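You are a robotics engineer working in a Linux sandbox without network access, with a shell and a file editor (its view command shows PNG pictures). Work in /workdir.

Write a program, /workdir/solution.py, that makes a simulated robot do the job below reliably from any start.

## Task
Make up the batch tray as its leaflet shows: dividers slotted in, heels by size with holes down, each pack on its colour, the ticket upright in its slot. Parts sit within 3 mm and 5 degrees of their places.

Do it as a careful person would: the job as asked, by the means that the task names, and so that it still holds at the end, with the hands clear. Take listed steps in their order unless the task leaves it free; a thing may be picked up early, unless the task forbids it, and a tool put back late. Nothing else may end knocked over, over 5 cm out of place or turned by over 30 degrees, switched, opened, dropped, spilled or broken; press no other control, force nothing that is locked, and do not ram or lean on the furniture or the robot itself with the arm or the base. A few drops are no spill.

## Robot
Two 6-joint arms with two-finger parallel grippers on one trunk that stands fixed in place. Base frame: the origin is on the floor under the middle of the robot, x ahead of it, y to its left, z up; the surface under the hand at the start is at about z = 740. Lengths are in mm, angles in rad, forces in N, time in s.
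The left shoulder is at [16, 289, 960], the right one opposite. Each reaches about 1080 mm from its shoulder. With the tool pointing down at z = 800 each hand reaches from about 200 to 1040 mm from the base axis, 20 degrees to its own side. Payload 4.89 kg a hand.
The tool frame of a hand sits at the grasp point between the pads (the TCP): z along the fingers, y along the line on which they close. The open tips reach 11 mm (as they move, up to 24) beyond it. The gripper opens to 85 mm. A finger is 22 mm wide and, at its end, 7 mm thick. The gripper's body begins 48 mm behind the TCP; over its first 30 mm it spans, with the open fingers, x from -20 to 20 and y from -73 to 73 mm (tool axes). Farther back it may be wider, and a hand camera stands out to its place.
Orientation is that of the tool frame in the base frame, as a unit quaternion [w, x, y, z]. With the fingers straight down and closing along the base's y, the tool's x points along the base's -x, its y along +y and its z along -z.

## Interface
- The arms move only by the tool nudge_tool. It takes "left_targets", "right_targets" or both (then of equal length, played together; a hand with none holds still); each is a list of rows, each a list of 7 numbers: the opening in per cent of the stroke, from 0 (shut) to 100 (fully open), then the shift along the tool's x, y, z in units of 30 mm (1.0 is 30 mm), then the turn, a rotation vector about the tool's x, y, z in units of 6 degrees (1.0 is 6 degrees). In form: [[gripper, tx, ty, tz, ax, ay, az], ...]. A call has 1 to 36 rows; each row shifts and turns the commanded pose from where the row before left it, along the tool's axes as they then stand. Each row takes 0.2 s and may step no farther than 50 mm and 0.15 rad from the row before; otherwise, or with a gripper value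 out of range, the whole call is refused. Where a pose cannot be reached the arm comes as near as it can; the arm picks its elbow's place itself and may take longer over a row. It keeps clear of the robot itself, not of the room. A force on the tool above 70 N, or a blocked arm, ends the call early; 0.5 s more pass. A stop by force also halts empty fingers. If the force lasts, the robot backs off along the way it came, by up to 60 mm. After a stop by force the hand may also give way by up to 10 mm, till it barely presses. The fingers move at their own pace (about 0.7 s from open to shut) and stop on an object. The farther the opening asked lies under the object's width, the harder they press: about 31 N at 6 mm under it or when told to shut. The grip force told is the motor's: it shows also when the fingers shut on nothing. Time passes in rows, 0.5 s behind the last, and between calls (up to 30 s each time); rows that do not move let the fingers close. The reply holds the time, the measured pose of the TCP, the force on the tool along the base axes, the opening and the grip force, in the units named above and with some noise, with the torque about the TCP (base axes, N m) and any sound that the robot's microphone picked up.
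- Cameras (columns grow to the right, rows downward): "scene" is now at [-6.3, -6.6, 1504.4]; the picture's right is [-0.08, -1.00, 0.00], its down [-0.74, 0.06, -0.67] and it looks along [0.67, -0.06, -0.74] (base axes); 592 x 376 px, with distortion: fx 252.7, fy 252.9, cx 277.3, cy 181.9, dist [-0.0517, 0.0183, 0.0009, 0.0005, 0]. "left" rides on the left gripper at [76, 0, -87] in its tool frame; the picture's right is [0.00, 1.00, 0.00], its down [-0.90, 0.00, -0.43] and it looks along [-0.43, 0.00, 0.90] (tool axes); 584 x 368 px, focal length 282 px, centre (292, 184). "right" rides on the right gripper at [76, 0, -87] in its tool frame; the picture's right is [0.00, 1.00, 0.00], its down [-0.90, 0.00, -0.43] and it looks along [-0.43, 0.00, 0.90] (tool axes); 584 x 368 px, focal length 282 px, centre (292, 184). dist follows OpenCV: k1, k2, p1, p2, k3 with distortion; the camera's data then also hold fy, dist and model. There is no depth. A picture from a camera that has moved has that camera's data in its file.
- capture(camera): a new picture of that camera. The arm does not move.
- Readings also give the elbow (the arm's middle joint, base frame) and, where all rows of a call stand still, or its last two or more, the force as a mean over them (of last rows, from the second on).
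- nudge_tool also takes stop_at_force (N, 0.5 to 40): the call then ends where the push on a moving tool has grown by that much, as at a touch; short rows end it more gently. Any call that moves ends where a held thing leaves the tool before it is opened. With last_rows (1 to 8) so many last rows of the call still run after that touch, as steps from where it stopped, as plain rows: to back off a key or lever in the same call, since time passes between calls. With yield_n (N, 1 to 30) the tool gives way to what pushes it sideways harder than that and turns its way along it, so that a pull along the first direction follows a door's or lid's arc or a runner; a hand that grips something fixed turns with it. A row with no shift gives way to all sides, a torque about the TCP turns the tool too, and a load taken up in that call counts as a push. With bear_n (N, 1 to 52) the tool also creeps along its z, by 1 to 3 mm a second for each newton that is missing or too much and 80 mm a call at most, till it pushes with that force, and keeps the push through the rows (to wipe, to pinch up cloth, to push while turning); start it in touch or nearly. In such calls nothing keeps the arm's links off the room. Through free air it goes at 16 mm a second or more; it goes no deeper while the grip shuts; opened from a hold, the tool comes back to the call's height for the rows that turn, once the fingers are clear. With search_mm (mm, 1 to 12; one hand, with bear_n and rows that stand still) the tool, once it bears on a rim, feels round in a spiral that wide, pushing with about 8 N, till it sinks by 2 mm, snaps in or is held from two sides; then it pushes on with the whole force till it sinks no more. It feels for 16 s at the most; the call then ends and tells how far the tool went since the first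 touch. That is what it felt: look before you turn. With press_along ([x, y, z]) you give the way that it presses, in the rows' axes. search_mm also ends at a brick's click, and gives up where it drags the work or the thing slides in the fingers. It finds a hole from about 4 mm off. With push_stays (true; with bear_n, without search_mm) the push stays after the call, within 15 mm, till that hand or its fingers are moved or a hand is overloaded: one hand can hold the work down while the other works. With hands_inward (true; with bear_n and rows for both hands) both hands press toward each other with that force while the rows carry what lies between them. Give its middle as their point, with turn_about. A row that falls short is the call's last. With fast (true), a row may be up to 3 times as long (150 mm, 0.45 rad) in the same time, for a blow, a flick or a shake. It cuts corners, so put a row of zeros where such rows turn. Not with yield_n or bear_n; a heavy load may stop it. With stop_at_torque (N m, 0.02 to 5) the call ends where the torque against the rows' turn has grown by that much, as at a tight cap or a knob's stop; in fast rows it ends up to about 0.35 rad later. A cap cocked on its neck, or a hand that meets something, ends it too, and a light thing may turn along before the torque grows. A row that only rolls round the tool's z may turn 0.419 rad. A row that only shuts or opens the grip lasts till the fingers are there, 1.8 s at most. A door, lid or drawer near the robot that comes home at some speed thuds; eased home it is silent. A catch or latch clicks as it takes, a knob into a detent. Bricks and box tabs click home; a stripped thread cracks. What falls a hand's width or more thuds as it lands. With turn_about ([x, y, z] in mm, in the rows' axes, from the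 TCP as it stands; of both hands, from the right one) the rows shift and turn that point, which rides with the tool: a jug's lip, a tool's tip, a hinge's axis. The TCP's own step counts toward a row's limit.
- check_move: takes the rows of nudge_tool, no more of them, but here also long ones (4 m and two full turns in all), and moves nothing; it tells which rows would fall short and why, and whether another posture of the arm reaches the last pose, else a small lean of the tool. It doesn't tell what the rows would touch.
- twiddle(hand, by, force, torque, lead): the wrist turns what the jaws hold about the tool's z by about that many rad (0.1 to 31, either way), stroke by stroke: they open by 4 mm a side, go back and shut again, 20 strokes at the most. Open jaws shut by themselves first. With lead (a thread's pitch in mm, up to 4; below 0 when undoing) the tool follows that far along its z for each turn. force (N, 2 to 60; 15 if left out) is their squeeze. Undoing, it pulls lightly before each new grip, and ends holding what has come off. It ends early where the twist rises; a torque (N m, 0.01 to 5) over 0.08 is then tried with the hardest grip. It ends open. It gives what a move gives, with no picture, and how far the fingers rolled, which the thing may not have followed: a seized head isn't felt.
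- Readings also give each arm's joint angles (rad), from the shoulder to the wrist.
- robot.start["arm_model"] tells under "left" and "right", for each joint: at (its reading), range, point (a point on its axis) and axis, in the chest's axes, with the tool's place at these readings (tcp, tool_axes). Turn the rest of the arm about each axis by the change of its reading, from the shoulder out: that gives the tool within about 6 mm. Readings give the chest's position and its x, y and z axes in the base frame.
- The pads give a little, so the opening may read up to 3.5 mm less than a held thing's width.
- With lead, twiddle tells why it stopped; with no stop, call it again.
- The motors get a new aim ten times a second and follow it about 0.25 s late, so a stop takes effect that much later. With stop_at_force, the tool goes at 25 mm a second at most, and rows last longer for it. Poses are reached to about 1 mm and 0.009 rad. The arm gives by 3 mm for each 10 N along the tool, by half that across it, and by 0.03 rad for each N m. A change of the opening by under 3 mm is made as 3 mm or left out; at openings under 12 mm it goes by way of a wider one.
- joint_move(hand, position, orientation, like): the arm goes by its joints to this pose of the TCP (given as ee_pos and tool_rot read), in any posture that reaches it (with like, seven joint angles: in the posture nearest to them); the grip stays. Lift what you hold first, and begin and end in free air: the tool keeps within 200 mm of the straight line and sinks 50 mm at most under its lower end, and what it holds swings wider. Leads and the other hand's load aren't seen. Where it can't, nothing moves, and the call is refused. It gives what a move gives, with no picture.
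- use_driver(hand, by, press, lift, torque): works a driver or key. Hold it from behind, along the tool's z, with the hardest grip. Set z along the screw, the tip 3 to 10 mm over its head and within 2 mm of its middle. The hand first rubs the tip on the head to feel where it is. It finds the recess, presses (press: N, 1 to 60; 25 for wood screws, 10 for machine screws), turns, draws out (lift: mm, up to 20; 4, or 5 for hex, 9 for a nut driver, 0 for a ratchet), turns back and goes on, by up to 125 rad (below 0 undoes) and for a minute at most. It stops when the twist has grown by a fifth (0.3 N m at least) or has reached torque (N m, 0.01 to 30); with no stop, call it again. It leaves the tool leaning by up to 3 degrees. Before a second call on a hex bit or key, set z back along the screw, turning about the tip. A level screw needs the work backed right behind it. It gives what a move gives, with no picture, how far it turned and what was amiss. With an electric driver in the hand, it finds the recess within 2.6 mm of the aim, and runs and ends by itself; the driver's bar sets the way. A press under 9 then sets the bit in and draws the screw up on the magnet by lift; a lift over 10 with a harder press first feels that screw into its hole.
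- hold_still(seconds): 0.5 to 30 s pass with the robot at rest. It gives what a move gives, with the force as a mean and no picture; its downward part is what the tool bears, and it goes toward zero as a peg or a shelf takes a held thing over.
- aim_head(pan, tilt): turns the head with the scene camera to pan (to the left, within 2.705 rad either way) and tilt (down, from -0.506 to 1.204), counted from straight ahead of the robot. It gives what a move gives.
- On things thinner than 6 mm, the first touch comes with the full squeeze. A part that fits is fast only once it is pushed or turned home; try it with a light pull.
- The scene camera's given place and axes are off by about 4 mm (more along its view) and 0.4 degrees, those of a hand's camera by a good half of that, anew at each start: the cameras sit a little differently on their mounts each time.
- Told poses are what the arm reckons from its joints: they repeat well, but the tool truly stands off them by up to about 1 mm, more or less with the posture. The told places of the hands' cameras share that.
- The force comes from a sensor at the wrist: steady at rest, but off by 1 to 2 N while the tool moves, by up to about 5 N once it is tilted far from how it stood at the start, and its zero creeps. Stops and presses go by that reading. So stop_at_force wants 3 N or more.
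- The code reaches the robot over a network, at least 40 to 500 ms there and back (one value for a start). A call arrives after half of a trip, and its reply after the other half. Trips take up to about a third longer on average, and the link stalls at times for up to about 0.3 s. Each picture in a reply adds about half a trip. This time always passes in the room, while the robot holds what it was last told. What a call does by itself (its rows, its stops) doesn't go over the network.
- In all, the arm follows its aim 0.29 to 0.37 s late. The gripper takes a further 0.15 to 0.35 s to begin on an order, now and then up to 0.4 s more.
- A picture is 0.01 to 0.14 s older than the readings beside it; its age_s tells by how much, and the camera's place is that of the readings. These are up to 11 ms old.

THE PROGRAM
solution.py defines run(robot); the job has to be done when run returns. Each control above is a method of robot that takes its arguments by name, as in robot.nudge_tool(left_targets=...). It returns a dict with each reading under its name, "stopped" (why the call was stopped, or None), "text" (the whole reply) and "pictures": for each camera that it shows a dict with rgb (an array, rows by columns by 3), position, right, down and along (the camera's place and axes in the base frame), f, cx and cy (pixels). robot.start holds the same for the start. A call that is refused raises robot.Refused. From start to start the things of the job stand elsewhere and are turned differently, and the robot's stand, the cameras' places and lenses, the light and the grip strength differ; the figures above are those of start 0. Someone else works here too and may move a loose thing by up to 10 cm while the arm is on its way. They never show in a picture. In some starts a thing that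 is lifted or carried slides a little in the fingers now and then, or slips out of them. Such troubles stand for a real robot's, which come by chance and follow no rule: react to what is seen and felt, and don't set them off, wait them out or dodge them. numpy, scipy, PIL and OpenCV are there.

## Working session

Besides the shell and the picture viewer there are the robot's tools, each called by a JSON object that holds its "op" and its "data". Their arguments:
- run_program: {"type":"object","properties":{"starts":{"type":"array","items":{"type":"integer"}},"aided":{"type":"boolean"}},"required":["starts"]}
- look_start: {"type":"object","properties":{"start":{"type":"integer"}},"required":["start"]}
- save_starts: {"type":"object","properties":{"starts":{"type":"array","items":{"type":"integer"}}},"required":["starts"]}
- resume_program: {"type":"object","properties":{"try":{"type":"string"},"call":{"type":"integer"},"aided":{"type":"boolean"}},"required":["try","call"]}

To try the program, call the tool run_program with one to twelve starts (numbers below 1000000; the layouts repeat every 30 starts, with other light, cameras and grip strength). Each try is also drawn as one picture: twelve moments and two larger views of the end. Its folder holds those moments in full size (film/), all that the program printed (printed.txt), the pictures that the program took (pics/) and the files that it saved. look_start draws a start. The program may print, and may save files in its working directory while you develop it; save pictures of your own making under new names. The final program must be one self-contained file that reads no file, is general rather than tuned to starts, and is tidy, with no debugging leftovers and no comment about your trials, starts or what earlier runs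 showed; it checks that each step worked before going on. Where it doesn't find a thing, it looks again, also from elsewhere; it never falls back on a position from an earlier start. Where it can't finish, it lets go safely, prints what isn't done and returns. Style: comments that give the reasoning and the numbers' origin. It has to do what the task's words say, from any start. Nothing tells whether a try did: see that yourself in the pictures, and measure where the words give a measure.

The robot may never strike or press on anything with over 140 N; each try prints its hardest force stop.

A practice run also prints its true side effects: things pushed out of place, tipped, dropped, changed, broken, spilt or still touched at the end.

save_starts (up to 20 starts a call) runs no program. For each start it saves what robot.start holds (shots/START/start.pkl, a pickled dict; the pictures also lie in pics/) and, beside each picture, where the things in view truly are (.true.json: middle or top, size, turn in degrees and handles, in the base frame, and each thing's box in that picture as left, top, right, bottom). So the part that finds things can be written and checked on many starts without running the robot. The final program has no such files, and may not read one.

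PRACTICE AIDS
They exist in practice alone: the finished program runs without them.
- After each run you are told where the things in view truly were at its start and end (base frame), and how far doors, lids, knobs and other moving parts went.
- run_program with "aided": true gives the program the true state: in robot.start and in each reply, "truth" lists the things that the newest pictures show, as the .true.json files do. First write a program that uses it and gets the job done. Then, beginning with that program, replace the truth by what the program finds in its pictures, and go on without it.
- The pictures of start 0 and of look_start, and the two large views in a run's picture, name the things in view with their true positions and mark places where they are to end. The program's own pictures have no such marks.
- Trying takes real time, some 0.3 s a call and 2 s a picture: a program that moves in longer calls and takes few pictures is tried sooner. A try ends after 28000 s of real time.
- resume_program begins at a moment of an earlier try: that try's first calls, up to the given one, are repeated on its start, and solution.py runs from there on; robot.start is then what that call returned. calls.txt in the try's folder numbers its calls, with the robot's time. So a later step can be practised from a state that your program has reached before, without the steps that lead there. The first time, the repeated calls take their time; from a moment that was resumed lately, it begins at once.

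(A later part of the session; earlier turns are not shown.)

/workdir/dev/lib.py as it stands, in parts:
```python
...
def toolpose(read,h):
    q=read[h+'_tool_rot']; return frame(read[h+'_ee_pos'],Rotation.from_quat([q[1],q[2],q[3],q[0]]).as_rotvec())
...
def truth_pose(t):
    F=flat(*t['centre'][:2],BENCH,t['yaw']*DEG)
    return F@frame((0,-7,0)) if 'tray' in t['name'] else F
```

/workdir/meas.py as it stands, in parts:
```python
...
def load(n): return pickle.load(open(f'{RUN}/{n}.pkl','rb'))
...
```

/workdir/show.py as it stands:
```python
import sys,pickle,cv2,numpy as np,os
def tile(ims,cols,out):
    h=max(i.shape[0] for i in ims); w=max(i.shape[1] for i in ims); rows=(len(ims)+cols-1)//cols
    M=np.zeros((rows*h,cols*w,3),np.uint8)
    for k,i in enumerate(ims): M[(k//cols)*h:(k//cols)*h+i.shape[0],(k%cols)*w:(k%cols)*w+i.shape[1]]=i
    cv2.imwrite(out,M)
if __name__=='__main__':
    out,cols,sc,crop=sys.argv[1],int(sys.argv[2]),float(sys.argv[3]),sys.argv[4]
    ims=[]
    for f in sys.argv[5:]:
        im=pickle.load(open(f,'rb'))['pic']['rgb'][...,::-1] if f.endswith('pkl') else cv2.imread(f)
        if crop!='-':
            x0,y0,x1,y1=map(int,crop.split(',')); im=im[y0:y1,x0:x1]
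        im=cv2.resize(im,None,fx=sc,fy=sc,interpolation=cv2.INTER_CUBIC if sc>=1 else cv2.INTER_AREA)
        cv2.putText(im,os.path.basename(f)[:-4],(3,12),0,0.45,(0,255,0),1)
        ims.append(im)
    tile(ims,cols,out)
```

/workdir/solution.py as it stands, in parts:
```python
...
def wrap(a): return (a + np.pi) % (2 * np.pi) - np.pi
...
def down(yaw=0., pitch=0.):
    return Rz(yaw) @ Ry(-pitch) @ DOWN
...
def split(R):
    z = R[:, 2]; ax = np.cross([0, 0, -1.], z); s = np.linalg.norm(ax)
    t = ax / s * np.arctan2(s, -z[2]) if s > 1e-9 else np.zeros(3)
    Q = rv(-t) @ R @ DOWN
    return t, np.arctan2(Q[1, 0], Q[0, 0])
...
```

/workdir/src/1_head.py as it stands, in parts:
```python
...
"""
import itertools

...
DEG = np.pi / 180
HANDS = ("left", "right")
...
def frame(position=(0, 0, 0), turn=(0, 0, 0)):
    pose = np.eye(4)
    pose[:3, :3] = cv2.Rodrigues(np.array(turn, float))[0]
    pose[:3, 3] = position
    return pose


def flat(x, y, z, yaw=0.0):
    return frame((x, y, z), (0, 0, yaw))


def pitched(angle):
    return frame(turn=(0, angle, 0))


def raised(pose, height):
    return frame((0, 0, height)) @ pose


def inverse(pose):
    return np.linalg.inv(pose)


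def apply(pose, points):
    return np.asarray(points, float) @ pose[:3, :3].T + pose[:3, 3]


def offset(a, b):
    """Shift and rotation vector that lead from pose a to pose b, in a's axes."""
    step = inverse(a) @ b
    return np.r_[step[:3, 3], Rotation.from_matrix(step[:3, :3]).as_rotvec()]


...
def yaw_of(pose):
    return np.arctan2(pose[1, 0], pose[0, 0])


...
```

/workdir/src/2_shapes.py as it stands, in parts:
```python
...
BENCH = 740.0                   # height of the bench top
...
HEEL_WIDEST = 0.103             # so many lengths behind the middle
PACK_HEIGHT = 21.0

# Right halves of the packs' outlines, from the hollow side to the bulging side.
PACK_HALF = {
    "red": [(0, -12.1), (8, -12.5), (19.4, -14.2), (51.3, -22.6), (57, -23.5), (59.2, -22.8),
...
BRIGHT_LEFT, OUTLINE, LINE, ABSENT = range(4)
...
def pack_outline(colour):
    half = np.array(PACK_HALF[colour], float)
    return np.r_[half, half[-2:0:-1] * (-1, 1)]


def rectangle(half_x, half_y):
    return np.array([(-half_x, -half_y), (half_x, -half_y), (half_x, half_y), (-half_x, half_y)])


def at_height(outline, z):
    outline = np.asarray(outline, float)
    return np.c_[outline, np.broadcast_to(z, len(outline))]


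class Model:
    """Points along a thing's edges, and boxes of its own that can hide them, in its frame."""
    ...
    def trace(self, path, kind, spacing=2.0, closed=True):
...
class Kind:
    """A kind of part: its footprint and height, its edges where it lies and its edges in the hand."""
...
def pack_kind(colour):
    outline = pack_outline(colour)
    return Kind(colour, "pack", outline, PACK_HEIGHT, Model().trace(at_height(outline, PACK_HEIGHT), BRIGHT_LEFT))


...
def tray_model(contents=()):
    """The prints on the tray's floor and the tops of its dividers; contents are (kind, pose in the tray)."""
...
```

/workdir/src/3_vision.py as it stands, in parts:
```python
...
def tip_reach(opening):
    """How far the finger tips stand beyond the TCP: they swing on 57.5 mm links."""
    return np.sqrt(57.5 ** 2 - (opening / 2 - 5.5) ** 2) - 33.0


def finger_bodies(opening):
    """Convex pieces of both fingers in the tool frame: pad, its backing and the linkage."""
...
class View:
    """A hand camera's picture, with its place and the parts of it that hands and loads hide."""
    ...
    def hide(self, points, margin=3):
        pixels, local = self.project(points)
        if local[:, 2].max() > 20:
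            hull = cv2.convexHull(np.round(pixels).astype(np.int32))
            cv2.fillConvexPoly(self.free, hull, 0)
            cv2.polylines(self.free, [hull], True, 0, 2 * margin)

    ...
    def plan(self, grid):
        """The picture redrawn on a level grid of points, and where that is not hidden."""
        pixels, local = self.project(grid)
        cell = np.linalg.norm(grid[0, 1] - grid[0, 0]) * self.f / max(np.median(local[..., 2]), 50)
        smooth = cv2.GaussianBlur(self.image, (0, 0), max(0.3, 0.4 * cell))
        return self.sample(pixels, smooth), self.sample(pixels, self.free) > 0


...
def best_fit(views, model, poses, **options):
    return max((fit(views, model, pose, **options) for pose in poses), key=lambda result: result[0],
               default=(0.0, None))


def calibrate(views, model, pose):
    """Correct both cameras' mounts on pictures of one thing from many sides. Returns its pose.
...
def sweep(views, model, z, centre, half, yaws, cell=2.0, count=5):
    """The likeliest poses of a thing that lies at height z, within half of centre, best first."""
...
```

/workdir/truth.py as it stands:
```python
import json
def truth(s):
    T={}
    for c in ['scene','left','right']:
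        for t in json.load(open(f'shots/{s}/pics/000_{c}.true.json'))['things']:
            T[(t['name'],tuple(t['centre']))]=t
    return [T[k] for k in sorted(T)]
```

```bash
cd /workdir && python3 - <<'E'
s=open('src/2_shapes.py').read()
s=s.replace('''PACK_HEIGHT = 21.0

# Right halves of the packs' outlines, from the hollow side to the bulging side.
''','''PACK_HEIGHT = 21.5
# The top cover is 0.85 mm larger all round than the printed patch, and lies a little askew on its stack.
TOP_COVER = {"red": (1.0, 0.2, 0.35 * DEG), "white": (-0.3, -1.0, 0.55 * DEG), "grey": (1.1, 0.6, -1.5 * DEG)}

# Right halves of the coloured patches, from the hollow side to the bulging side.
''')
s=s.replace('''def rectangle(''','''def grown(outline, margin):
    side = np.roll(outline, -1, 0) - outline
    after = side[:, ::-1] * (1, -1) / np.linalg.norm(side, axis=1)[:, None]
    before = np.roll(after, 1, 0)
    return outline + margin * (before + after) / (1 + np.sum(before * after, 1))[:, None]


def rectangle(''')
s=s.replace('''    outline = pack_outline(colour)
    return Kind(colour, "pack", outline, PACK_HEIGHT, Model().trace(at_height(outline, PACK_HEIGHT), BRIGHT_LEFT))
''','''    outline = grown(pack_outline(colour), 0.85)
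    x, y, yaw = TOP_COVER[colour]
    top = apply(flat(x, y, 0, yaw), at_height(outline, PACK_HEIGHT))
    return Kind(colour, "pack", outline, PACK_HEIGHT, Model().trace(top, BRIGHT_LEFT))
''')
open('src/2_shapes.py','w').write(s)
E
cat > src/4_arms.py <<'E'

# ------------------------------------------------------------------------------------- arms

STROKE = 85.0
DOWN = frame(turn=(0, np.pi, 0))        # fingers down, the camera toward -x
CAMERA_IN_TOOL = np.array([76.0, 0.0, -87.9])
CAMERA_TILT = 25.5 * DEG
# From robot.start["arm_model"]: where each arm's first axis stands, its two long links, how far the
# wrist lies to the side of them and ahead of them, and the length from the wrist to the TCP.
ARM_BASE = (60.0, 420.0, 960.0)
UPPER_ARM, FOREARM = 425.0, 392.0
WRIST_ASIDE, WRIST_AHEAD, TOOL_LENGTH = 134.0, 100.0, 242.0
ROLL_LIMIT = 3.054


class Trouble(Exception):
    """A step did not work."""


class Posture:
    """How an arm stands, elbow up, with its tool at a pose."""

    def __init__(self, hand, pose):
        base, axis = np.multiply(ARM_BASE, (1, SIDE[hand], 1)), pose[:3, 2]
        wrist = pose[:3, 3] - TOOL_LENGTH * axis
        self.radius = np.linalg.norm((wrist - base)[:2])
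        self.heading = (np.arctan2(*(wrist - base)[1::-1])
                        + SIDE[hand] * np.arcsin(min(1.0, WRIST_ASIDE / self.radius)))
        aside = np.array([-np.sin(self.heading), np.cos(self.heading), 0])
        ahead = np.cross(axis, aside)
        ahead /= np.linalg.norm(ahead)
        knuckle = wrist - WRIST_AHEAD * ahead
        forearm_end = knuckle + SIDE[hand] * WRIST_ASIDE * aside
        self.stretch = np.linalg.norm(forearm_end - base)
        self.roll = np.arctan2(np.cross(ahead, pose[:3, 0]) @ axis, -ahead @ pose[:3, 0])
        line = (forearm_end - base) / self.stretch
        along = (UPPER_ARM ** 2 - FOREARM ** 2 + self.stretch ** 2) / (2 * self.stretch)
        elbow = base + along * line + np.sqrt(max(0, UPPER_ARM ** 2 - along ** 2)) * np.cross(line, aside)
        hand_points = apply(pose, [(0, 0, 0), (0, 0, -80), (0, 0, -160), CAMERA_IN_TOOL])
        self.skeleton = np.r_[hand_points, [wrist, knuckle], np.linspace(forearm_end, elbow, 5)]

    def possible(self, spare=0.0):
        """With a little in hand at full stretch and at the wrist's stop, and not folded onto itself."""
        return (self.stretch < UPPER_ARM + FOREARM - 6 - spare and abs(self.roll) < ROLL_LIMIT - 0.06
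                and self.radius > 280)


def lean_and_yaw(pose):
    """A tool's turn as a yaw about the vertical, followed by a lean about a level axis."""
    axis = np.cross((0, 0, -1), pose[:3, 2])
    sine = np.linalg.norm(axis)
    lean = axis * np.arctan2(sine, -pose[2, 2]) / max(sine, 1e-9)
    return lean, yaw_of(frame(turn=-lean) @ pose @ DOWN)


def path(hand, start, goal, step, turn):
    """Poses along the straight line to goal. The yaw goes the way round that the wrist allows."""
    (lean0, yaw0), (lean1, yaw1) = lean_and_yaw(start), lean_and_yaw(goal)
    a, b = Posture(hand, start), Posture(hand, goal)
    swing = b.roll - a.roll + b.heading - a.heading
    swing += wrap(yaw1 - yaw0 - swing)
    shift = goal[:3, 3] - start[:3, 3]
    count = int(max(np.linalg.norm(shift) / step, (abs(swing) + np.linalg.norm(lean1 - lean0)) / turn)) + 1
    return [frame(start[:3, 3] + t * shift, lean0 + t * (lean1 - lean0)) @ flat(0, 0, 0, yaw0 + t * swing) @ DOWN
            for t in np.arange(1, count + 1) / count]


def camera_at(position, yaw, pitch):
    """The tool pose that puts the hand camera there, looking pitch ahead of straight down."""
    return flat(*position, yaw) @ pitched(CAMERA_TILT - pitch) @ DOWN @ frame(-CAMERA_IN_TOOL)


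def camera_on(target, reach, yaw, slant):
    """Look at target from reach away, slant off the vertical. It shows above the fingers in the picture."""
    ray = np.array([np.sin(slant) * np.cos(yaw), np.sin(slant) * np.sin(yaw), -np.cos(slant)])
    return camera_at(target - reach * ray, yaw, slant + 10 * DEG)


class Arms:
    """Moves the hands to poses in the base frame and takes their pictures."""

    def __init__(self, robot):
        self.robot, self.reading = robot, robot.start
        self.aim = {hand: self.pose(hand) for hand in HANDS}    # where nudge_tool's next rows start from
        self.opening = {hand: STROKE for hand in HANDS}
        self.mount = {hand: np.zeros(6) for hand in HANDS}

    def pose(self, hand):
        w, x, y, z = self.reading[f"{hand}_tool_rot"]
        return frame(self.reading[f"{hand}_ee_pos"], Rotation.from_quat([x, y, z, w]).as_rotvec())

    def width(self, hand):
        return self.reading[f"{hand}_gripper_width"]

    def play(self, poses, **options):
        """Run each hand through its list of poses. Returns why that was stopped, if it was."""
        count = max(map(len, poses.values()))
        rows = {}
        for hand, way in poses.items():
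            way = [self.aim[hand]] + way + way[-1:] * (count - len(way))
            steps = [offset(a, b) / np.repeat([30, 6 * DEG], 3) for a, b in zip(way, way[1:])]
            rows[hand] = [[100 * self.opening[hand] / STROKE] + step.tolist() for step in steps]
        for first in range(0, count, 36):
            self.reading = self.robot.nudge_tool(
                **{f"{hand}_targets": rows[hand][first:first + 36] for hand in rows}, **options)
            if self.reading["stopped"]:
                break
        for hand, way in poses.items():
            # A pose is reached to about a millimetre, so a reading only pulls the reckoned aim part of
            # the way. After a stop, or where the arm fell short, the reading is all there is.
            miss = offset(way[-1], self.pose(hand))
            lost = self.reading["stopped"] or np.linalg.norm(miss[:3]) > 4 or np.linalg.norm(miss[3:]) > 2 * DEG
            miss *= 1.0 if lost else 0.0 if options else 0.3
            self.aim[hand] = way[-1] @ frame(miss[:3], miss[3:])
        return self.reading["stopped"]

    def move(self, hand, *goals, step=45.0, turn=0.14, **options):
        way = []
        for goal in goals:
            way += path(hand, way[-1] if way else self.aim[hand], goal, step, turn)
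        return self.play({hand: way}, **options)

    def move_both(self, goals):
        return self.play({hand: path(hand, self.aim[hand], goal, 45.0, 0.14) for hand, goal in goals.items()})

    def grip(self, hand, opening):
        """Set the fingers and wait for them. Returns the opening that they reached."""
        self.opening[hand] = float(np.clip(opening, 0, STROKE))
        self.play({hand: [self.aim[hand]] * 3})
        return self.width(hand)

    def view(self, hand):
        view = View(hand, self.robot.capture(camera=hand)["pictures"][hand], self.mount[hand])
        for other in HANDS:
            for body in finger_bodies(self.width(other)) + (HAND_BODIES if other != hand else []):
                view.hide(apply(self.pose(other), body))
        return view

E
cat > dev/log.py <<'E'

# ---- development wrapper (not part of the solution)
import pickle as _pickle
np.set_printoptions(suppress=True, precision=2, linewidth=200)
def show(F): return np.r_[F[:3,3],np.degrees(Rotation.from_matrix(F[:3,:3]).as_rotvec())]
def showd(a,b): return offset(a,b)/[1,1,1,DEG,DEG,DEG]
_LOG=open('log.txt','w')
def log(*a): print(*a,file=_LOG,flush=True)
class _Spy:
    def __init__(s,r): s.r=r; s.start=r.start; s.Refused=r.Refused; s.n=0; s.last=r.start; s.truth=r.start.get('truth')
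    def __getattr__(s,name):
        def call(**k):
            out=getattr(s.r,name)(**k); s.n+=1; s.truth=out.get('truth',s.truth)
            if name=='capture':
                h=k['camera']; log(f'  #{s.n} picture {h}')
                _pickle.dump(dict(pic={a:b for a,b in out['pictures'][h].items() if a!='rgb'},hand=h,truth=out.get('truth'),read={a:b for a,b in s.last.items() if a!='pictures'}),open(f'p{s.n:03d}.pkl','wb'))
            elif 'clock' in out:
                s.last=out
                if out['stopped'] or 'heard' in out['text'] or 'sound' in out['text']: log(f'  #{s.n} t={out["clock"]} stopped:',out['stopped'],[l for l in out['text'].split('\n') if 'heard' in l or 'sound' in l])
            return out
        return call
_run=run
def run(robot): _run(_Spy(robot))
E
cat > dev/x0.py <<'E'
def setup(robot):
    A=Arms(robot); M=tray_model(); V=[]
    for x,pitch in ((740,27),(560,12)):
        A.move_both({h:camera_at((x,290*SIDE[h],1170),0,pitch*DEG) for h in HANDS}); V+=[A.view(h) for h in HANDS]
    q,T=best_fit(V,M,sweep(V,M,BENCH,(700,0),(250,300),np.arange(0,360,4)*DEG,cell=4,count=3),reaches=(10,8,5,3,2,1))
    for h in HANDS[::-1]:
        A.move(OTHER[h],flat(450,-520*SIDE[h],1100)@DOWN)
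        for yaw,sl in ((-80,20),(0,25),(80,5)):
            A.move(h,camera_on(T[:3,3],275,yaw*DEG*SIDE[h],sl*DEG)); V.append(A.view(h))
    T,A.mount=calibrate(V,M,T); print('tray',show(T),A.mount)
    return A,V,T
E
cat > dev/e6.py <<'E'
def run(robot):
    A,V,T=setup(robot); h='left'
    A.grip(h,50); w=A.width(h); tip=tip_reach(w)
    # finger next to the -y wall, between the ribs
    for gap in (-3,2,5,8,11,14):
        y=-117+gap+7+w/2
        P=lambda z: T@flat(-37,y,z+tip)@DOWN
        A.move(h,P(50)); A.move(h,P(32))
        s=A.move(h,P(3),step=1.,stop_at_force=4)
        print(gap,w,s,(inverse(T)@A.pose(h))[:3,3]-[-37,y,tip],A.reading['left_ft_force'],A.reading['clock'])
        if gap==-3: print(A.reading['text'])
        A.move(h,P(50))
    A.move(h,camera_on(T[:3,3],275,0,10*DEG)); q,T1=fit([A.view(h)],tray_model(),T); print(q,showd(T,T1))
E
cat src/[1-4]*.py dev/x0.py dev/e6.py dev/log.py > solution.py; python3 - <<'E'
exec(open('dev/lib.py').read())
for f in sorted(glob.glob('runs/007_start19/*pkl'))[:4]:
    d=pickle.load(open(f,'rb')); h=d['hand']; P=Posture(h,toolpose(d['read'],h)); print(h,P.roll,P.heading,d['read'][h+'_joint angles'],P.skeleton[-1],d['read'][h+'_elbow'])
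E
```

```text
left -1.1084838048466013 -0.2825953498792555 [0.283, 0.792, 0.0, 1.045, 1.873, 1.503, -1.108] [ 350.5   335.65 1258.52] [349.0, 329.0, 1259.1]
left 0.3392898557055611 -0.3394985372971745 [0.34, 0.709, 0.0, 1.236, 2.1, 1.625, 0.34] [ 320.65  327.95 1282.82] [318.9, 320.9, 1283.0]
left 1.6109851709812313 -0.211926901958654 [0.211, 0.787, 0.0, 1.065, 1.855, 1.386, 1.613] [ 354.15  356.71 1260.16] [353.0, 349.9, 1260.0]
right 1.0047295340364197 0.38892275847868374 [0.389, 0.92, 0.0, 0.815, 1.778, 1.504, -1.005] [ 373.1  -291.69 1217.17] [370.0, -285.1, 1218.0]
```

{"op": "run_program", "data": {"starts": [30], "aided": true}}

```text
start 30: the program ran to its end; ended at 98 s after 47 calls; force stops 0; side effects: none; picture: runs/009_start30/film.png
truly, at the start (base frame, mm): wooden batch tray middle [651.0, -49.0, 754.0], turned -91.0 degrees; small bare heel middle [510.0, -474.0, 748.0], turned -98.0 degrees; small bare heel middle [734.0, 363.0, 748.0], turned 123.0 degrees; banded pack of grey covers middle [558.0, -315.0, 751.0], turned -101.0 degrees; medium bare heel middle [517.0, 378.0, 749.0], turned 51.0 degrees; medium bare heel middle [597.0, -457.0, 749.0], turned 116.0 degrees; banded pack of white covers middle [850.0, -297.0, 751.0], turned -16.0 degrees; large bare heel middle [702.0, -458.0, 751.0], turned 8.0 degrees; large bare heel middle [601.0, 346.0, 751.0], turned 88.0 degrees; banded pack of red covers middle [707.0, -313.0, 751.0], turned -106.0 degrees; long divider middle [690.0, 260.0, 757.0], turned -12.0 degrees; short divider middle [678.0, 201.0, 757.0], turned -12.0 degrees; long divider middle [684.0, 230.0, 757.0], turned -12.0 degrees; short divider middle [671.0, 172.0, 757.0], turned -12.0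 degrees; yellow batch ticket middle [825.0, 22.0, 775.0], turned -95.0 degrees; divider rack middle [681.0, 216.0, 747.0], turned -102.0 degrees
truly, at the end (base frame, mm): wooden batch tray middle [651.0, -49.0, 754.0], turned -91.0 degrees; small bare heel middle [510.0, -474.0, 748.0], turned -98.0 degrees; banded pack of grey covers middle [558.0, -315.0, 751.0], turned -101.0 degrees; medium bare heel middle [597.0, -457.0, 749.0], turned 116.0 degrees; banded pack of white covers middle [850.0, -297.0, 751.0], turned -16.0 degrees; large bare heel middle [702.0, -458.0, 751.0], turned 8.0 degrees; banded pack of red covers middle [707.0, -313.0, 751.0], turned -106.0 degrees; long divider middle [690.0, 260.0, 757.0], turned -12.0 degrees; short divider middle [678.0, 201.0, 757.0], turned -12.0 degrees; long divider middle [684.0, 230.0, 757.0], turned -12.0 degrees; short divider middle [671.0, 172.0, 757.0], turned -12.0 degrees; yellow batch ticket middle [825.0, 22.0, 775.0], turned -95.0 degrees; ticket stand middle [825.0, 22.0, 751.0], turned -95.0 degrees; divider rack middle [681.0, 216.0, 747.0], turned -102.0 degrees; batch leaflet middle [992.0, -9.0, 873.0], turned -88.0 degrees; feed plate middle [610.0, -610.0, 761.0], turned 0.0 degrees
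tray [643.64 -47.42 740.    -0.    -0.   -90.8 ] {'left': array([-1.3 ,  0.16, -0.56, -0.  , -0.  , -0.  ]), 'right': array([-2.46, -2.16, -2.  , -0.  , -0.01, -0.  ])}
-3 50.4 stopped in row 9 (left hand): the force on the tool changed by as much as was asked; the commanded pose now lies on the row's line, as far along as the tool got [ 0.28  1.03 26.68] [-0.4, 0.3, 1.5] 46.4
clock: 46.4
left_ee_pos: [557.4, -9.5, 787.7]
left_tool_rot: [-0.002, 0.71, 0.705, -0.001]
left_ft_force: [-0.4, 0.3, 1.5]
left_ft_torque: [-0.05, 0.0, 0.0]
left_gripper_width: 50.4
left_finger_force: 0.6
left_joint angles: [0.508, 0.651, 0.0, 1.67, 2.318, 1.571, -1.07]
left_elbow: [282.1, 289.1, 1298.0]
right_ee_pos: [449.0, -519.4, 1099.9]
right_tool_rot: [0.0, 0.0, 1.0, 0.0]
right_ft_force: [0.2, 0.0, -0.1]
right_ft_torque: [0.01, 0.05, 0.0]
right_gripper_width: 85.1
right_finger_force: 0.2
right_joint angles: [-0.592, -0.269, 0.0, 1.909, 1.642, 1.571, -0.592]
right_elbow: [-30.1, -351.0, 1370.1]
left joints allow a turn about the tool's z of: [1.92, -4.014]
chest position: [-0.1, 0.0, 959.9]
chest axes: [[1.0, 0.0, 0.0], [0.0, 1.0, 0.0], [0.0, 0.0, 1.0]]
head pan, tilt: [-0.124, 0.846]
stopped in row 9 (left hand): the force on the tool changed by as much as was asked; the commanded pose now lies on the row's line, as far along as the tool got
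2 50.4 stopped in row 14 (left hand): the force on the tool changed by as much as was asked; the commanded pose now lies on the row's line, as far along as the tool got [-0.27 -0.07 21.28] [-0.1, -0.2, 1.3] 53.4
5 50.4 stopped in row 18 (left hand): the force on the tool changed by as much as was asked; the commanded pose now lies on the row's line, as far along as the tool got [-0.03  1.03 16.78] [1.3, 0.0, 1.0] 61.3
8 50.4 stopped in row 30 (left hand): the force on the tool changed by as much as was asked; the commanded pose now lies on the row's line, as far along as the tool got [ 0.25 -0.47  4.98] [0.0, -0.5, 1.2] 71.5
11 50.4 stopped in row 29 (left hand): the force on the tool changed by as much as was asked; the commanded pose now lies on the row's line, as far along as the tool got [-0.3   0.23  4.88] [-0.5, 0.2, 1.7] 82.1
14 50.4 stopped in row 30 (left hand): the force on the tool changed by as much as was asked; the commanded pose now lies on the row's line, as far along as the tool got [0.06 0.43 4.98] [-0.4, -0.5, 1.0] 92.7
0.9438702986830395 [ 0.19 -0.53  0.    0.    0.   -0.  ]
```

```bash
cd /workdir && cat > src/5_plan.py <<'E'

# --------------------------------------------------------------------------------- planning

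HOVER = 75.0        # from this far over its grasp a part lies in the middle of the hand's picture
CARRY = 40.0        # lifted by this, a part from the bench clears the tray's walls by 12 mm


class Relief:
    """The heights of the known things over the bench, on a 1 mm grid."""

    ORIGIN, SIZE = np.array([200.0, -800.0]), (1600, 1100)

    def __init__(self):
        self.heights = np.zeros(self.SIZE, np.float32)

    def add(self, points, margin=1.0):
        """A convex thing round these points, with a margin for the error of sight and hand."""
        hull = cv2.convexHull(points[:, :2].astype(np.float32))[:, 0].astype(float)
        self.add_outline(hull, points[:, 2].max(), margin)

    def add_outline(self, outline, top, margin=1.0):
        # Filling takes in the cells that the border crosses, which is half a cell of margin already.
        outline = grown(outline, margin - 0.5) - self.ORIGIN
        layer = np.zeros(self.SIZE, np.uint8)
        cv2.fillPoly(layer, [np.round(outline * 16).astype(np.int32)], 1, shift=4)
        np.maximum(self.heights, top - BENCH, out=self.heights, where=layer > 0)

    def lift_needed(self, points):
        """How far the points would have to rise to be clear of everything."""
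        cells = np.clip(np.round(points[:, 1::-1] - self.ORIGIN[::-1]).astype(int), 0, np.subtract(self.SIZE, 1))
        return float(np.max(self.heights[cells[:, 0], cells[:, 1]] + BENCH - points[:, 2]))


def wireframe(bodies, count=12):
    return np.concatenate([np.linspace(a, b, count) for body in bodies for a, b in itertools.combinations(body, 2)])


def hand_points(opening):
    return wireframe(finger_bodies(opening) + HAND_BODIES)


class Grasp:
    """The tool's pose in a part's frame, the width between the pads and a price for awkwardness."""

    def __init__(self, tips, yaw, width, lean=0.0, roll=0.0, price=0.0):
        self.pose = flat(*tips, yaw) @ frame(turn=(roll, 0, 0)) @ pitched(lean) @ DOWN @ frame((0, 0, -tip_reach(width)))
        self.width, self.roll = width, roll
        self.price = price + abs(lean) / DEG / 3 + abs(roll) / DEG


def grasps(kind):
    """The ways to take a part. Leaning about the closing line gains reach and leaves the pads upright."""
    if kind.family == "heel":
        length, width, height = HEEL_SIZE[kind.name]
        x = HEEL_WIDEST * length - 2        # the straight flanks lie in front of the widest place
        # Only the top 7 mm: that is where a heel is widest, and it keeps the fingers out of its cell.
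        spots = [((x, 0, height + HEEL_SLOPE * x - 7), 0, width, 0),
                 ((0, 0, height - HEEL_SLOPE * length / 2 - 4), np.pi / 2, length, 8)]
    elif kind.family == "pack":
        (_, near), (_, far) = kind.outline[np.abs(kind.outline[:, 0]) < 0.5]
        # The pad bridges the hollow side, which makes the pack half a millimetre wider.
        spots = [((0, (near + far) / 2 - 0.25, PACK_HEIGHT - 8), 0, far - near + 0.5, 0)]
    elif kind.family == "divider":
        x = -12 if kind.name == "long" else 0       # beside the notch
        spots = [((x, 0, DIVIDER_HEIGHT - 15), 0, DIVIDER_THICKNESS, 0)]
    else:
        spots = [((0, 0, TICKET_SIZE[2] - 16), 0, TICKET_SIZE[1], 0)]
    return [Grasp(tips, yaw + flip, width, lean * DEG, roll * DEG, price)
            for tips, yaw, width, price in spots for flip in (0, np.pi)
            for lean in range(-42, 43, 7) for roll in range(-20, 21, 4)]


def within_reach(hand, tool, rise):
    return all(Posture(hand, raised(tool, height)).possible() for height in (0, rise))

E
cat > t6.py <<'E'
exec(open('dev/lib.py').read())
from truth import truth
KINDS={str(k):k for k in DIVIDERS+HEELS+PACKS+[TICKET]}
def kind_of(t):
    for n,k in KINDS.items():
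        if all(w in t['name'] for w in n.split()) and 'stand' not in t['name']: return k
G={k:grasps(k) for k in KINDS.values()}
def desc(g):
    lean,yaw=lean_and_yaw(g.pose); return 'p%.0f r%.0f'%(g.price,g.roll/DEG)
for s in range(30):
    TT=truth(s); T=truth_pose([t for t in TT if 'tray' in t['name']][0]); out=[]
    for t in TT:
        k=kind_of(t)
        if not k: continue
        F=raised(truth_pose(t),k.rest)
        if k.family=='heel': tg=[flat(HEEL_COLUMNS[int(F[1,3]<0)^int(np.sin(yaw_of(T))>0)],ROWS[k.name],FLOOR)]
        elif k.family=='pack': tg=[flat(PACK_COLUMN,ROWS[k.name],FLOOR)]
        elif k.family=='ticket': tg=[flat(*TICKET_SLOT,3,y) for y in (0,np.pi)]
        else: continue
        pk={h:[g for g in G[k] if within_reach(h,F@g.pose,HOVER)] for h in HANDS}
        d=[(g.price,h,g) for h in HANDS for g in pk[h] if any(within_reach(h,T@x@g.pose,CARRY) for x in tg) and (k.family!='heel' or g.width==HEEL_SIZE[k.name][1]) and (g.roll==0 or k is TICKET)]
        if d:
            p,h,g=min(d,key=lambda x:x[0])
            if p>5: out.append(f'{k}:{h[0]} {desc(g)}')
        else:
            out.append(f'{k}: STAGE pick '+','.join(h[0]+' '+desc(min(pk[h],key=lambda g:g.price)) for h in HANDS if pk[h])+' place '+','.join(h[0]+' '+desc(min(q,key=lambda g:g.price)) for h in HANDS for q in [[g for g in G[k] if g.roll==0 and within_reach(h,T@tg[0]@g.pose,CARRY)]] if q))
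    if out: print(s,' | '.join(out))
E
time python3 t6.py
```

```text
1 ticket:l p9 r0
6 large heel: STAGE pick r p2 r0 place l p0 r0,r p0 r0 | ticket:r p14 r0
8 small heel: STAGE pick l p12 r12 place l p0 r0,r p0 r0 | ticket:l p10 r8
9 ticket:l p16 r16
15 ticket:l p11 r4
19 white pack: STAGE pick r p23 r16 place l p0 r0,r p0 r0 | ticket:l p16 r16
21 large heel: STAGE pick r p2 r0 place l p0 r0,r p9 r0 | ticket:l p6 r4
22 small heel:l p9 r0 | ticket:l p22 r20
24 ticket:l p12 r12
28 white pack:r p7 r0 | ticket:r p9 r0
real	1m10.177s
user	1m10.166s
sys	0m0.072s
```

```bash
cd /workdir && python3 - <<'E'
exec(open('dev/lib.py').read())
from truth import truth
import collections
c=collections.Counter()
for s in range(30):
    TT=truth(s); R=[t for t in TT if 'rack' in t['name']][0]; F=truth_pose(R)@flat(0,0,0,np.pi/2)
    c[tuple(sorted((round((inverse(F)@truth_pose(t))[1,3]/5)*5,round((inverse(F)@truth_pose(t))[0,3]/5)*5,t['name'][0],round(wrap((t['yaw']-R['yaw'])*DEG)/DEG/5)*5) for t in TT if t['name'].endswith('divider')))]+=1
print(c); print([round([t for t in truth(s) if 'rack' in t['name']][0]['yaw']) for s in range(30)])
E
cat > src/5_plan.py <<'E'

# --------------------------------------------------------------------------------- planning

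HOVER = 75.0        # from this far over its grasp a part lies in the middle of the hand's picture
CLEAR = 12.0        # a carried part passes this far over whatever is in its way
RELEASE = 3.5       # the fingers open this much beyond a part's width to let it go
MOST_FALL = 9.0     # where the fingers do not fit beside a part, it may be let go this far up


class Relief:
    """The heights of the known things over the bench, on a 1 mm grid."""

    ORIGIN, SIZE = np.array([200.0, -800.0]), (1600, 1100)

    def __init__(self):
        self.heights = np.zeros(self.SIZE, np.uint8)

    def add(self, pose, outline, height):
        """An upright thing, with a millimetre round it for the error of sight and hand."""
        points = apply(pose, at_height(grown(outline, 0.5), height))     # filling adds the other half
        layer = np.zeros(self.SIZE, np.uint8)
        cv2.fillPoly(layer, [np.round((points[:, :2] - self.ORIGIN) * 16).astype(np.int32)],
                     int(round(points[:, 2].max() - BENCH)), shift=4)
        np.maximum(self.heights, layer, out=self.heights)

    def lift_needed(self, pose, points):
        """How far the points would have to rise to be clear of everything."""
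        points = apply(pose, points)
        cells = np.clip(np.round(points[:, 1::-1] - self.ORIGIN[::-1]).astype(int), 0, np.subtract(self.SIZE, 1))
        return float(np.max(BENCH + self.heights[cells[:, 0], cells[:, 1]] - points[:, 2]))


@functools.cache
def hand_points(opening):
    """Points all over the fingers, the gripper and its camera."""
    return np.concatenate([np.linspace(a, b, 12) for body in finger_bodies(opening) + HAND_BODIES
                           for a, b in itertools.combinations(body, 2)])


def tool_at(tips, yaw, width, lean=0.0, roll=0.0):
    """The tool's pose with the middle between its finger tips at that point."""
    return flat(*tips, yaw) @ frame(turn=(roll, 0, 0)) @ pitched(lean) @ DOWN @ frame((0, 0, -tip_reach(width)))


# take and hold are the tool's pose in the part's frame before and after the fingers shut; gap is the
# least room between the open fingers and the part.
Grasp = collections.namedtuple("Grasp", "price take hold width gap")


def grip_spots(kind):
    """Where a part can be gripped: x, y, the direction of the pads, width, top, depth and price."""
    if kind.family == "heel":
        length, width, height = HEEL_SIZE[kind.name]
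        x = HEEL_WIDEST * length - 2        # the straight flanks lie in front of the widest place
        # A heel is widest at its top, so 7 mm of it are enough, and the fingers stay out of its cell.
        return [(x, 0, 0, width, height + HEEL_SLOPE * x, 7, 0),
                (0, 0, np.pi / 2, length, height - HEEL_SLOPE * length / 2, 5, 8)]
    if kind.family == "pack":
        (_, near), (_, far) = kind.outline[np.abs(kind.outline[:, 0]) < 0.5]
        # The pad bridges the hollow side, which makes the pack half a millimetre wider.
        return [(0, (near + far) / 2 - 0.25, 0, far - near + 0.5, PACK_HEIGHT, 9, 0)]
    if kind.family == "divider":
        beside_notch = -12 if kind.name == "long" else 0
        return [(beside_notch, 0, 0, DIVIDER_THICKNESS, DIVIDER_HEIGHT, 15, 0)]
    return [(x, 0, 0, TICKET_SIZE[1], TICKET_SIZE[2], 16, abs(x) / 5) for x in (0, -18, 18)]


@functools.cache
def grasps(kind):
    """The ways to take a part, the plainest first.

    A lean about the line on which the fingers close gains reach and leaves the pads upright. A roll
    across it is for what cannot be reached otherwise: one finger then stands higher than the other.
    """
    found = []
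    rolls = [0] if kind.family == "divider" else range(-20, 21, 4)
    for spot, flip, lean, roll in itertools.product(grip_spots(kind), (0, np.pi), range(-42, 43, 7), rolls):
        x, y, yaw, width, top, depth, price = spot
        price += abs(lean) / 3 + abs(roll) * 2
        lean, roll = lean * DEG, roll * DEG
        step = width / 2 * np.sin(abs(roll))
        z = max(top - depth - step, 1 + 11 * np.sin(abs(lean)) + step + 7 * np.sin(abs(roll)))
        if kind is TICKET:
            # The pads tip the ticket to their own slant, over the edge of its stand's 30 mm foot.
            hold = tool_at((x, y, z), yaw + flip, width, lean)
            edge = frame((0, -15 * np.sign(roll), -kind.rest))
            take = edge @ frame(turn=(roll, 0, 0)) @ inverse(edge) @ hold
            found.append(Grasp(price, take, hold, width, 8 + (top + kind.rest) * np.sin(abs(roll))))
        elif z + step < top - 3.5:
            hold = tool_at((x, y, z), yaw + flip, width, lean, roll)
            found.append(Grasp(price, hold, hold, width, 3 + step))
    return sorted(found, key=lambda grasp: grasp.price)


def hovering(tool):
    """Straight back along the fingers, which costs no reach when they lean outward."""
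    return tool @ frame((0, 0, -HOVER))


def opening_for(grasp, tool, relief):
    """The widest opening, up to 6 mm a side more than needed, with which the hand touches nothing."""
    for spare in (6, 4, 2, 0):
        opening = round(min(STROKE, grasp.width + 2 * (grasp.gap + spare)))
        if relief.lift_needed(tool, hand_points(opening)) <= 0.5:
            return opening
    return None


def fall_height(grasp, tool, relief):
    return max(0.0, relief.lift_needed(tool, hand_points(round(grasp.width + RELEASE))))


Plan = collections.namedtuple("Plan", "price hand grasp goal")


def plan_move(kind, pose, goals, relief, shunned=()):
    """The cheapest way for one hand to take a part from pose to one of goals, or None."""
    best = None
    for grasp, hand in itertools.product(grasps(kind), HANDS):
        if best and grasp.price >= best.price:
            break
        tool = pose @ grasp.take
        start = Posture(hand, tool)
        if (not start.possible() or not Posture(hand, hovering(tool)).possible()
                or any(hand == plan.hand and grasp is plan.grasp for plan in shunned)
                or opening_for(grasp, tool, relief) is None):
            continue
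        for rank, goal in enumerate(goals):
            tool = goal @ grasp.hold
            end = Posture(hand, raised(tool, RIM + CLEAR))
            # The part may shift in the fingers, and the hand must be able to make up for that.
            if not end.possible(spare=4) or not Posture(hand, tool).possible(spare=4):
                continue
            fall = 0.0 if kind.family in ("divider", "ticket") else fall_height(grasp, tool, relief)
            # Short reaches and a wrist far from its stops leave room for corrections.
            price = (grasp.price + fall + 5 * rank + (start.stretch + end.stretch) / 300
                     + (abs(start.roll) + abs(end.roll)) / 2)
            if fall <= MOST_FALL and (not best or price < best.price):
                best = Plan(price, hand, grasp, goal)
    return best


def gap_between(a, b):
    return np.linalg.norm(a.skeleton[:, None] - b.skeleton[None], axis=2).min()


def plan_watch(hand, start, target, holder):
    """A pose from which hand sees an upright plate at target from the side, clear of the holder's arm."""
    best = (np.inf, None)
    for side, swing, slant, reach in itertools.product((1, -1), range(-45, 46, 15), (50, 42), (330, 400, 470)):
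        yaw = yaw_of(target) + side * np.pi / 2 + swing * DEG
        pose = camera_on(target[:3, 3], reach, yaw, slant * DEG)
        # Not from behind, where the leaflet stands.
        if np.cos(yaw) > -0.3 and Posture(hand, pose).possible(spare=10):
            gap = min(gap_between(Posture(hand, step), holder) for step in path(hand, start, pose, 80, 0.5))
            price = abs(swing) + (50 - slant) + reach / 7 + 3 * max(0, 200 - gap)
            if price < best[0] and gap > 150:
                best = (price, pose)
    return best[1]

E
sed -i 's/^import itertools/import collections\nimport functools\nimport itertools/' src/1_head.py
```

```text
Traceback (most recent call last):
  File "<stdin>", line 6, in <module>
IndexError: list index out of range
```

```bash
cd /workdir && python3 - <<'E'
exec(open('dev/lib.py').read())
from truth import truth
import collections
c=collections.Counter(); Y=[]
for s in range(30):
    D=[t for t in truth(s) if t['name'].endswith('divider')]; m=np.mean([t['centre'] for t in D],0); F=flat(m[0],m[1],740,D[0]['yaw']*DEG); Y.append(D[0]['yaw'])
    c[tuple(sorted((round((inverse(F)@truth_pose(t))[1,3]/5)*5,round((inverse(F)@truth_pose(t))[0,3]/5)*5,t['name'][0],round(wrap((t['yaw']-D[0]['yaw'])*DEG)/DEG/5)*5) for t in D))]+=1
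print(c); print(Y)
E
```

```text
Counter({((-45, 0, 's', 0), (-15, 0, 's', 0), (15, 0, 'l', 0), (45, 0, 'l', 0)): 30})
[-12.0, -1.0, -2.0, -2.0, 3.0, 5.0, -1.0, -3.0, 1.0, -6.0, 4.0, 0.0, 2.0, 0.0, 6.0, -2.0, 5.0, -2.0, -2.0, 0.0, -5.0, 0.0, 2.0, 5.0, 0.0, 1.0, 6.0, -2.0, 3.0, 1.0]
```

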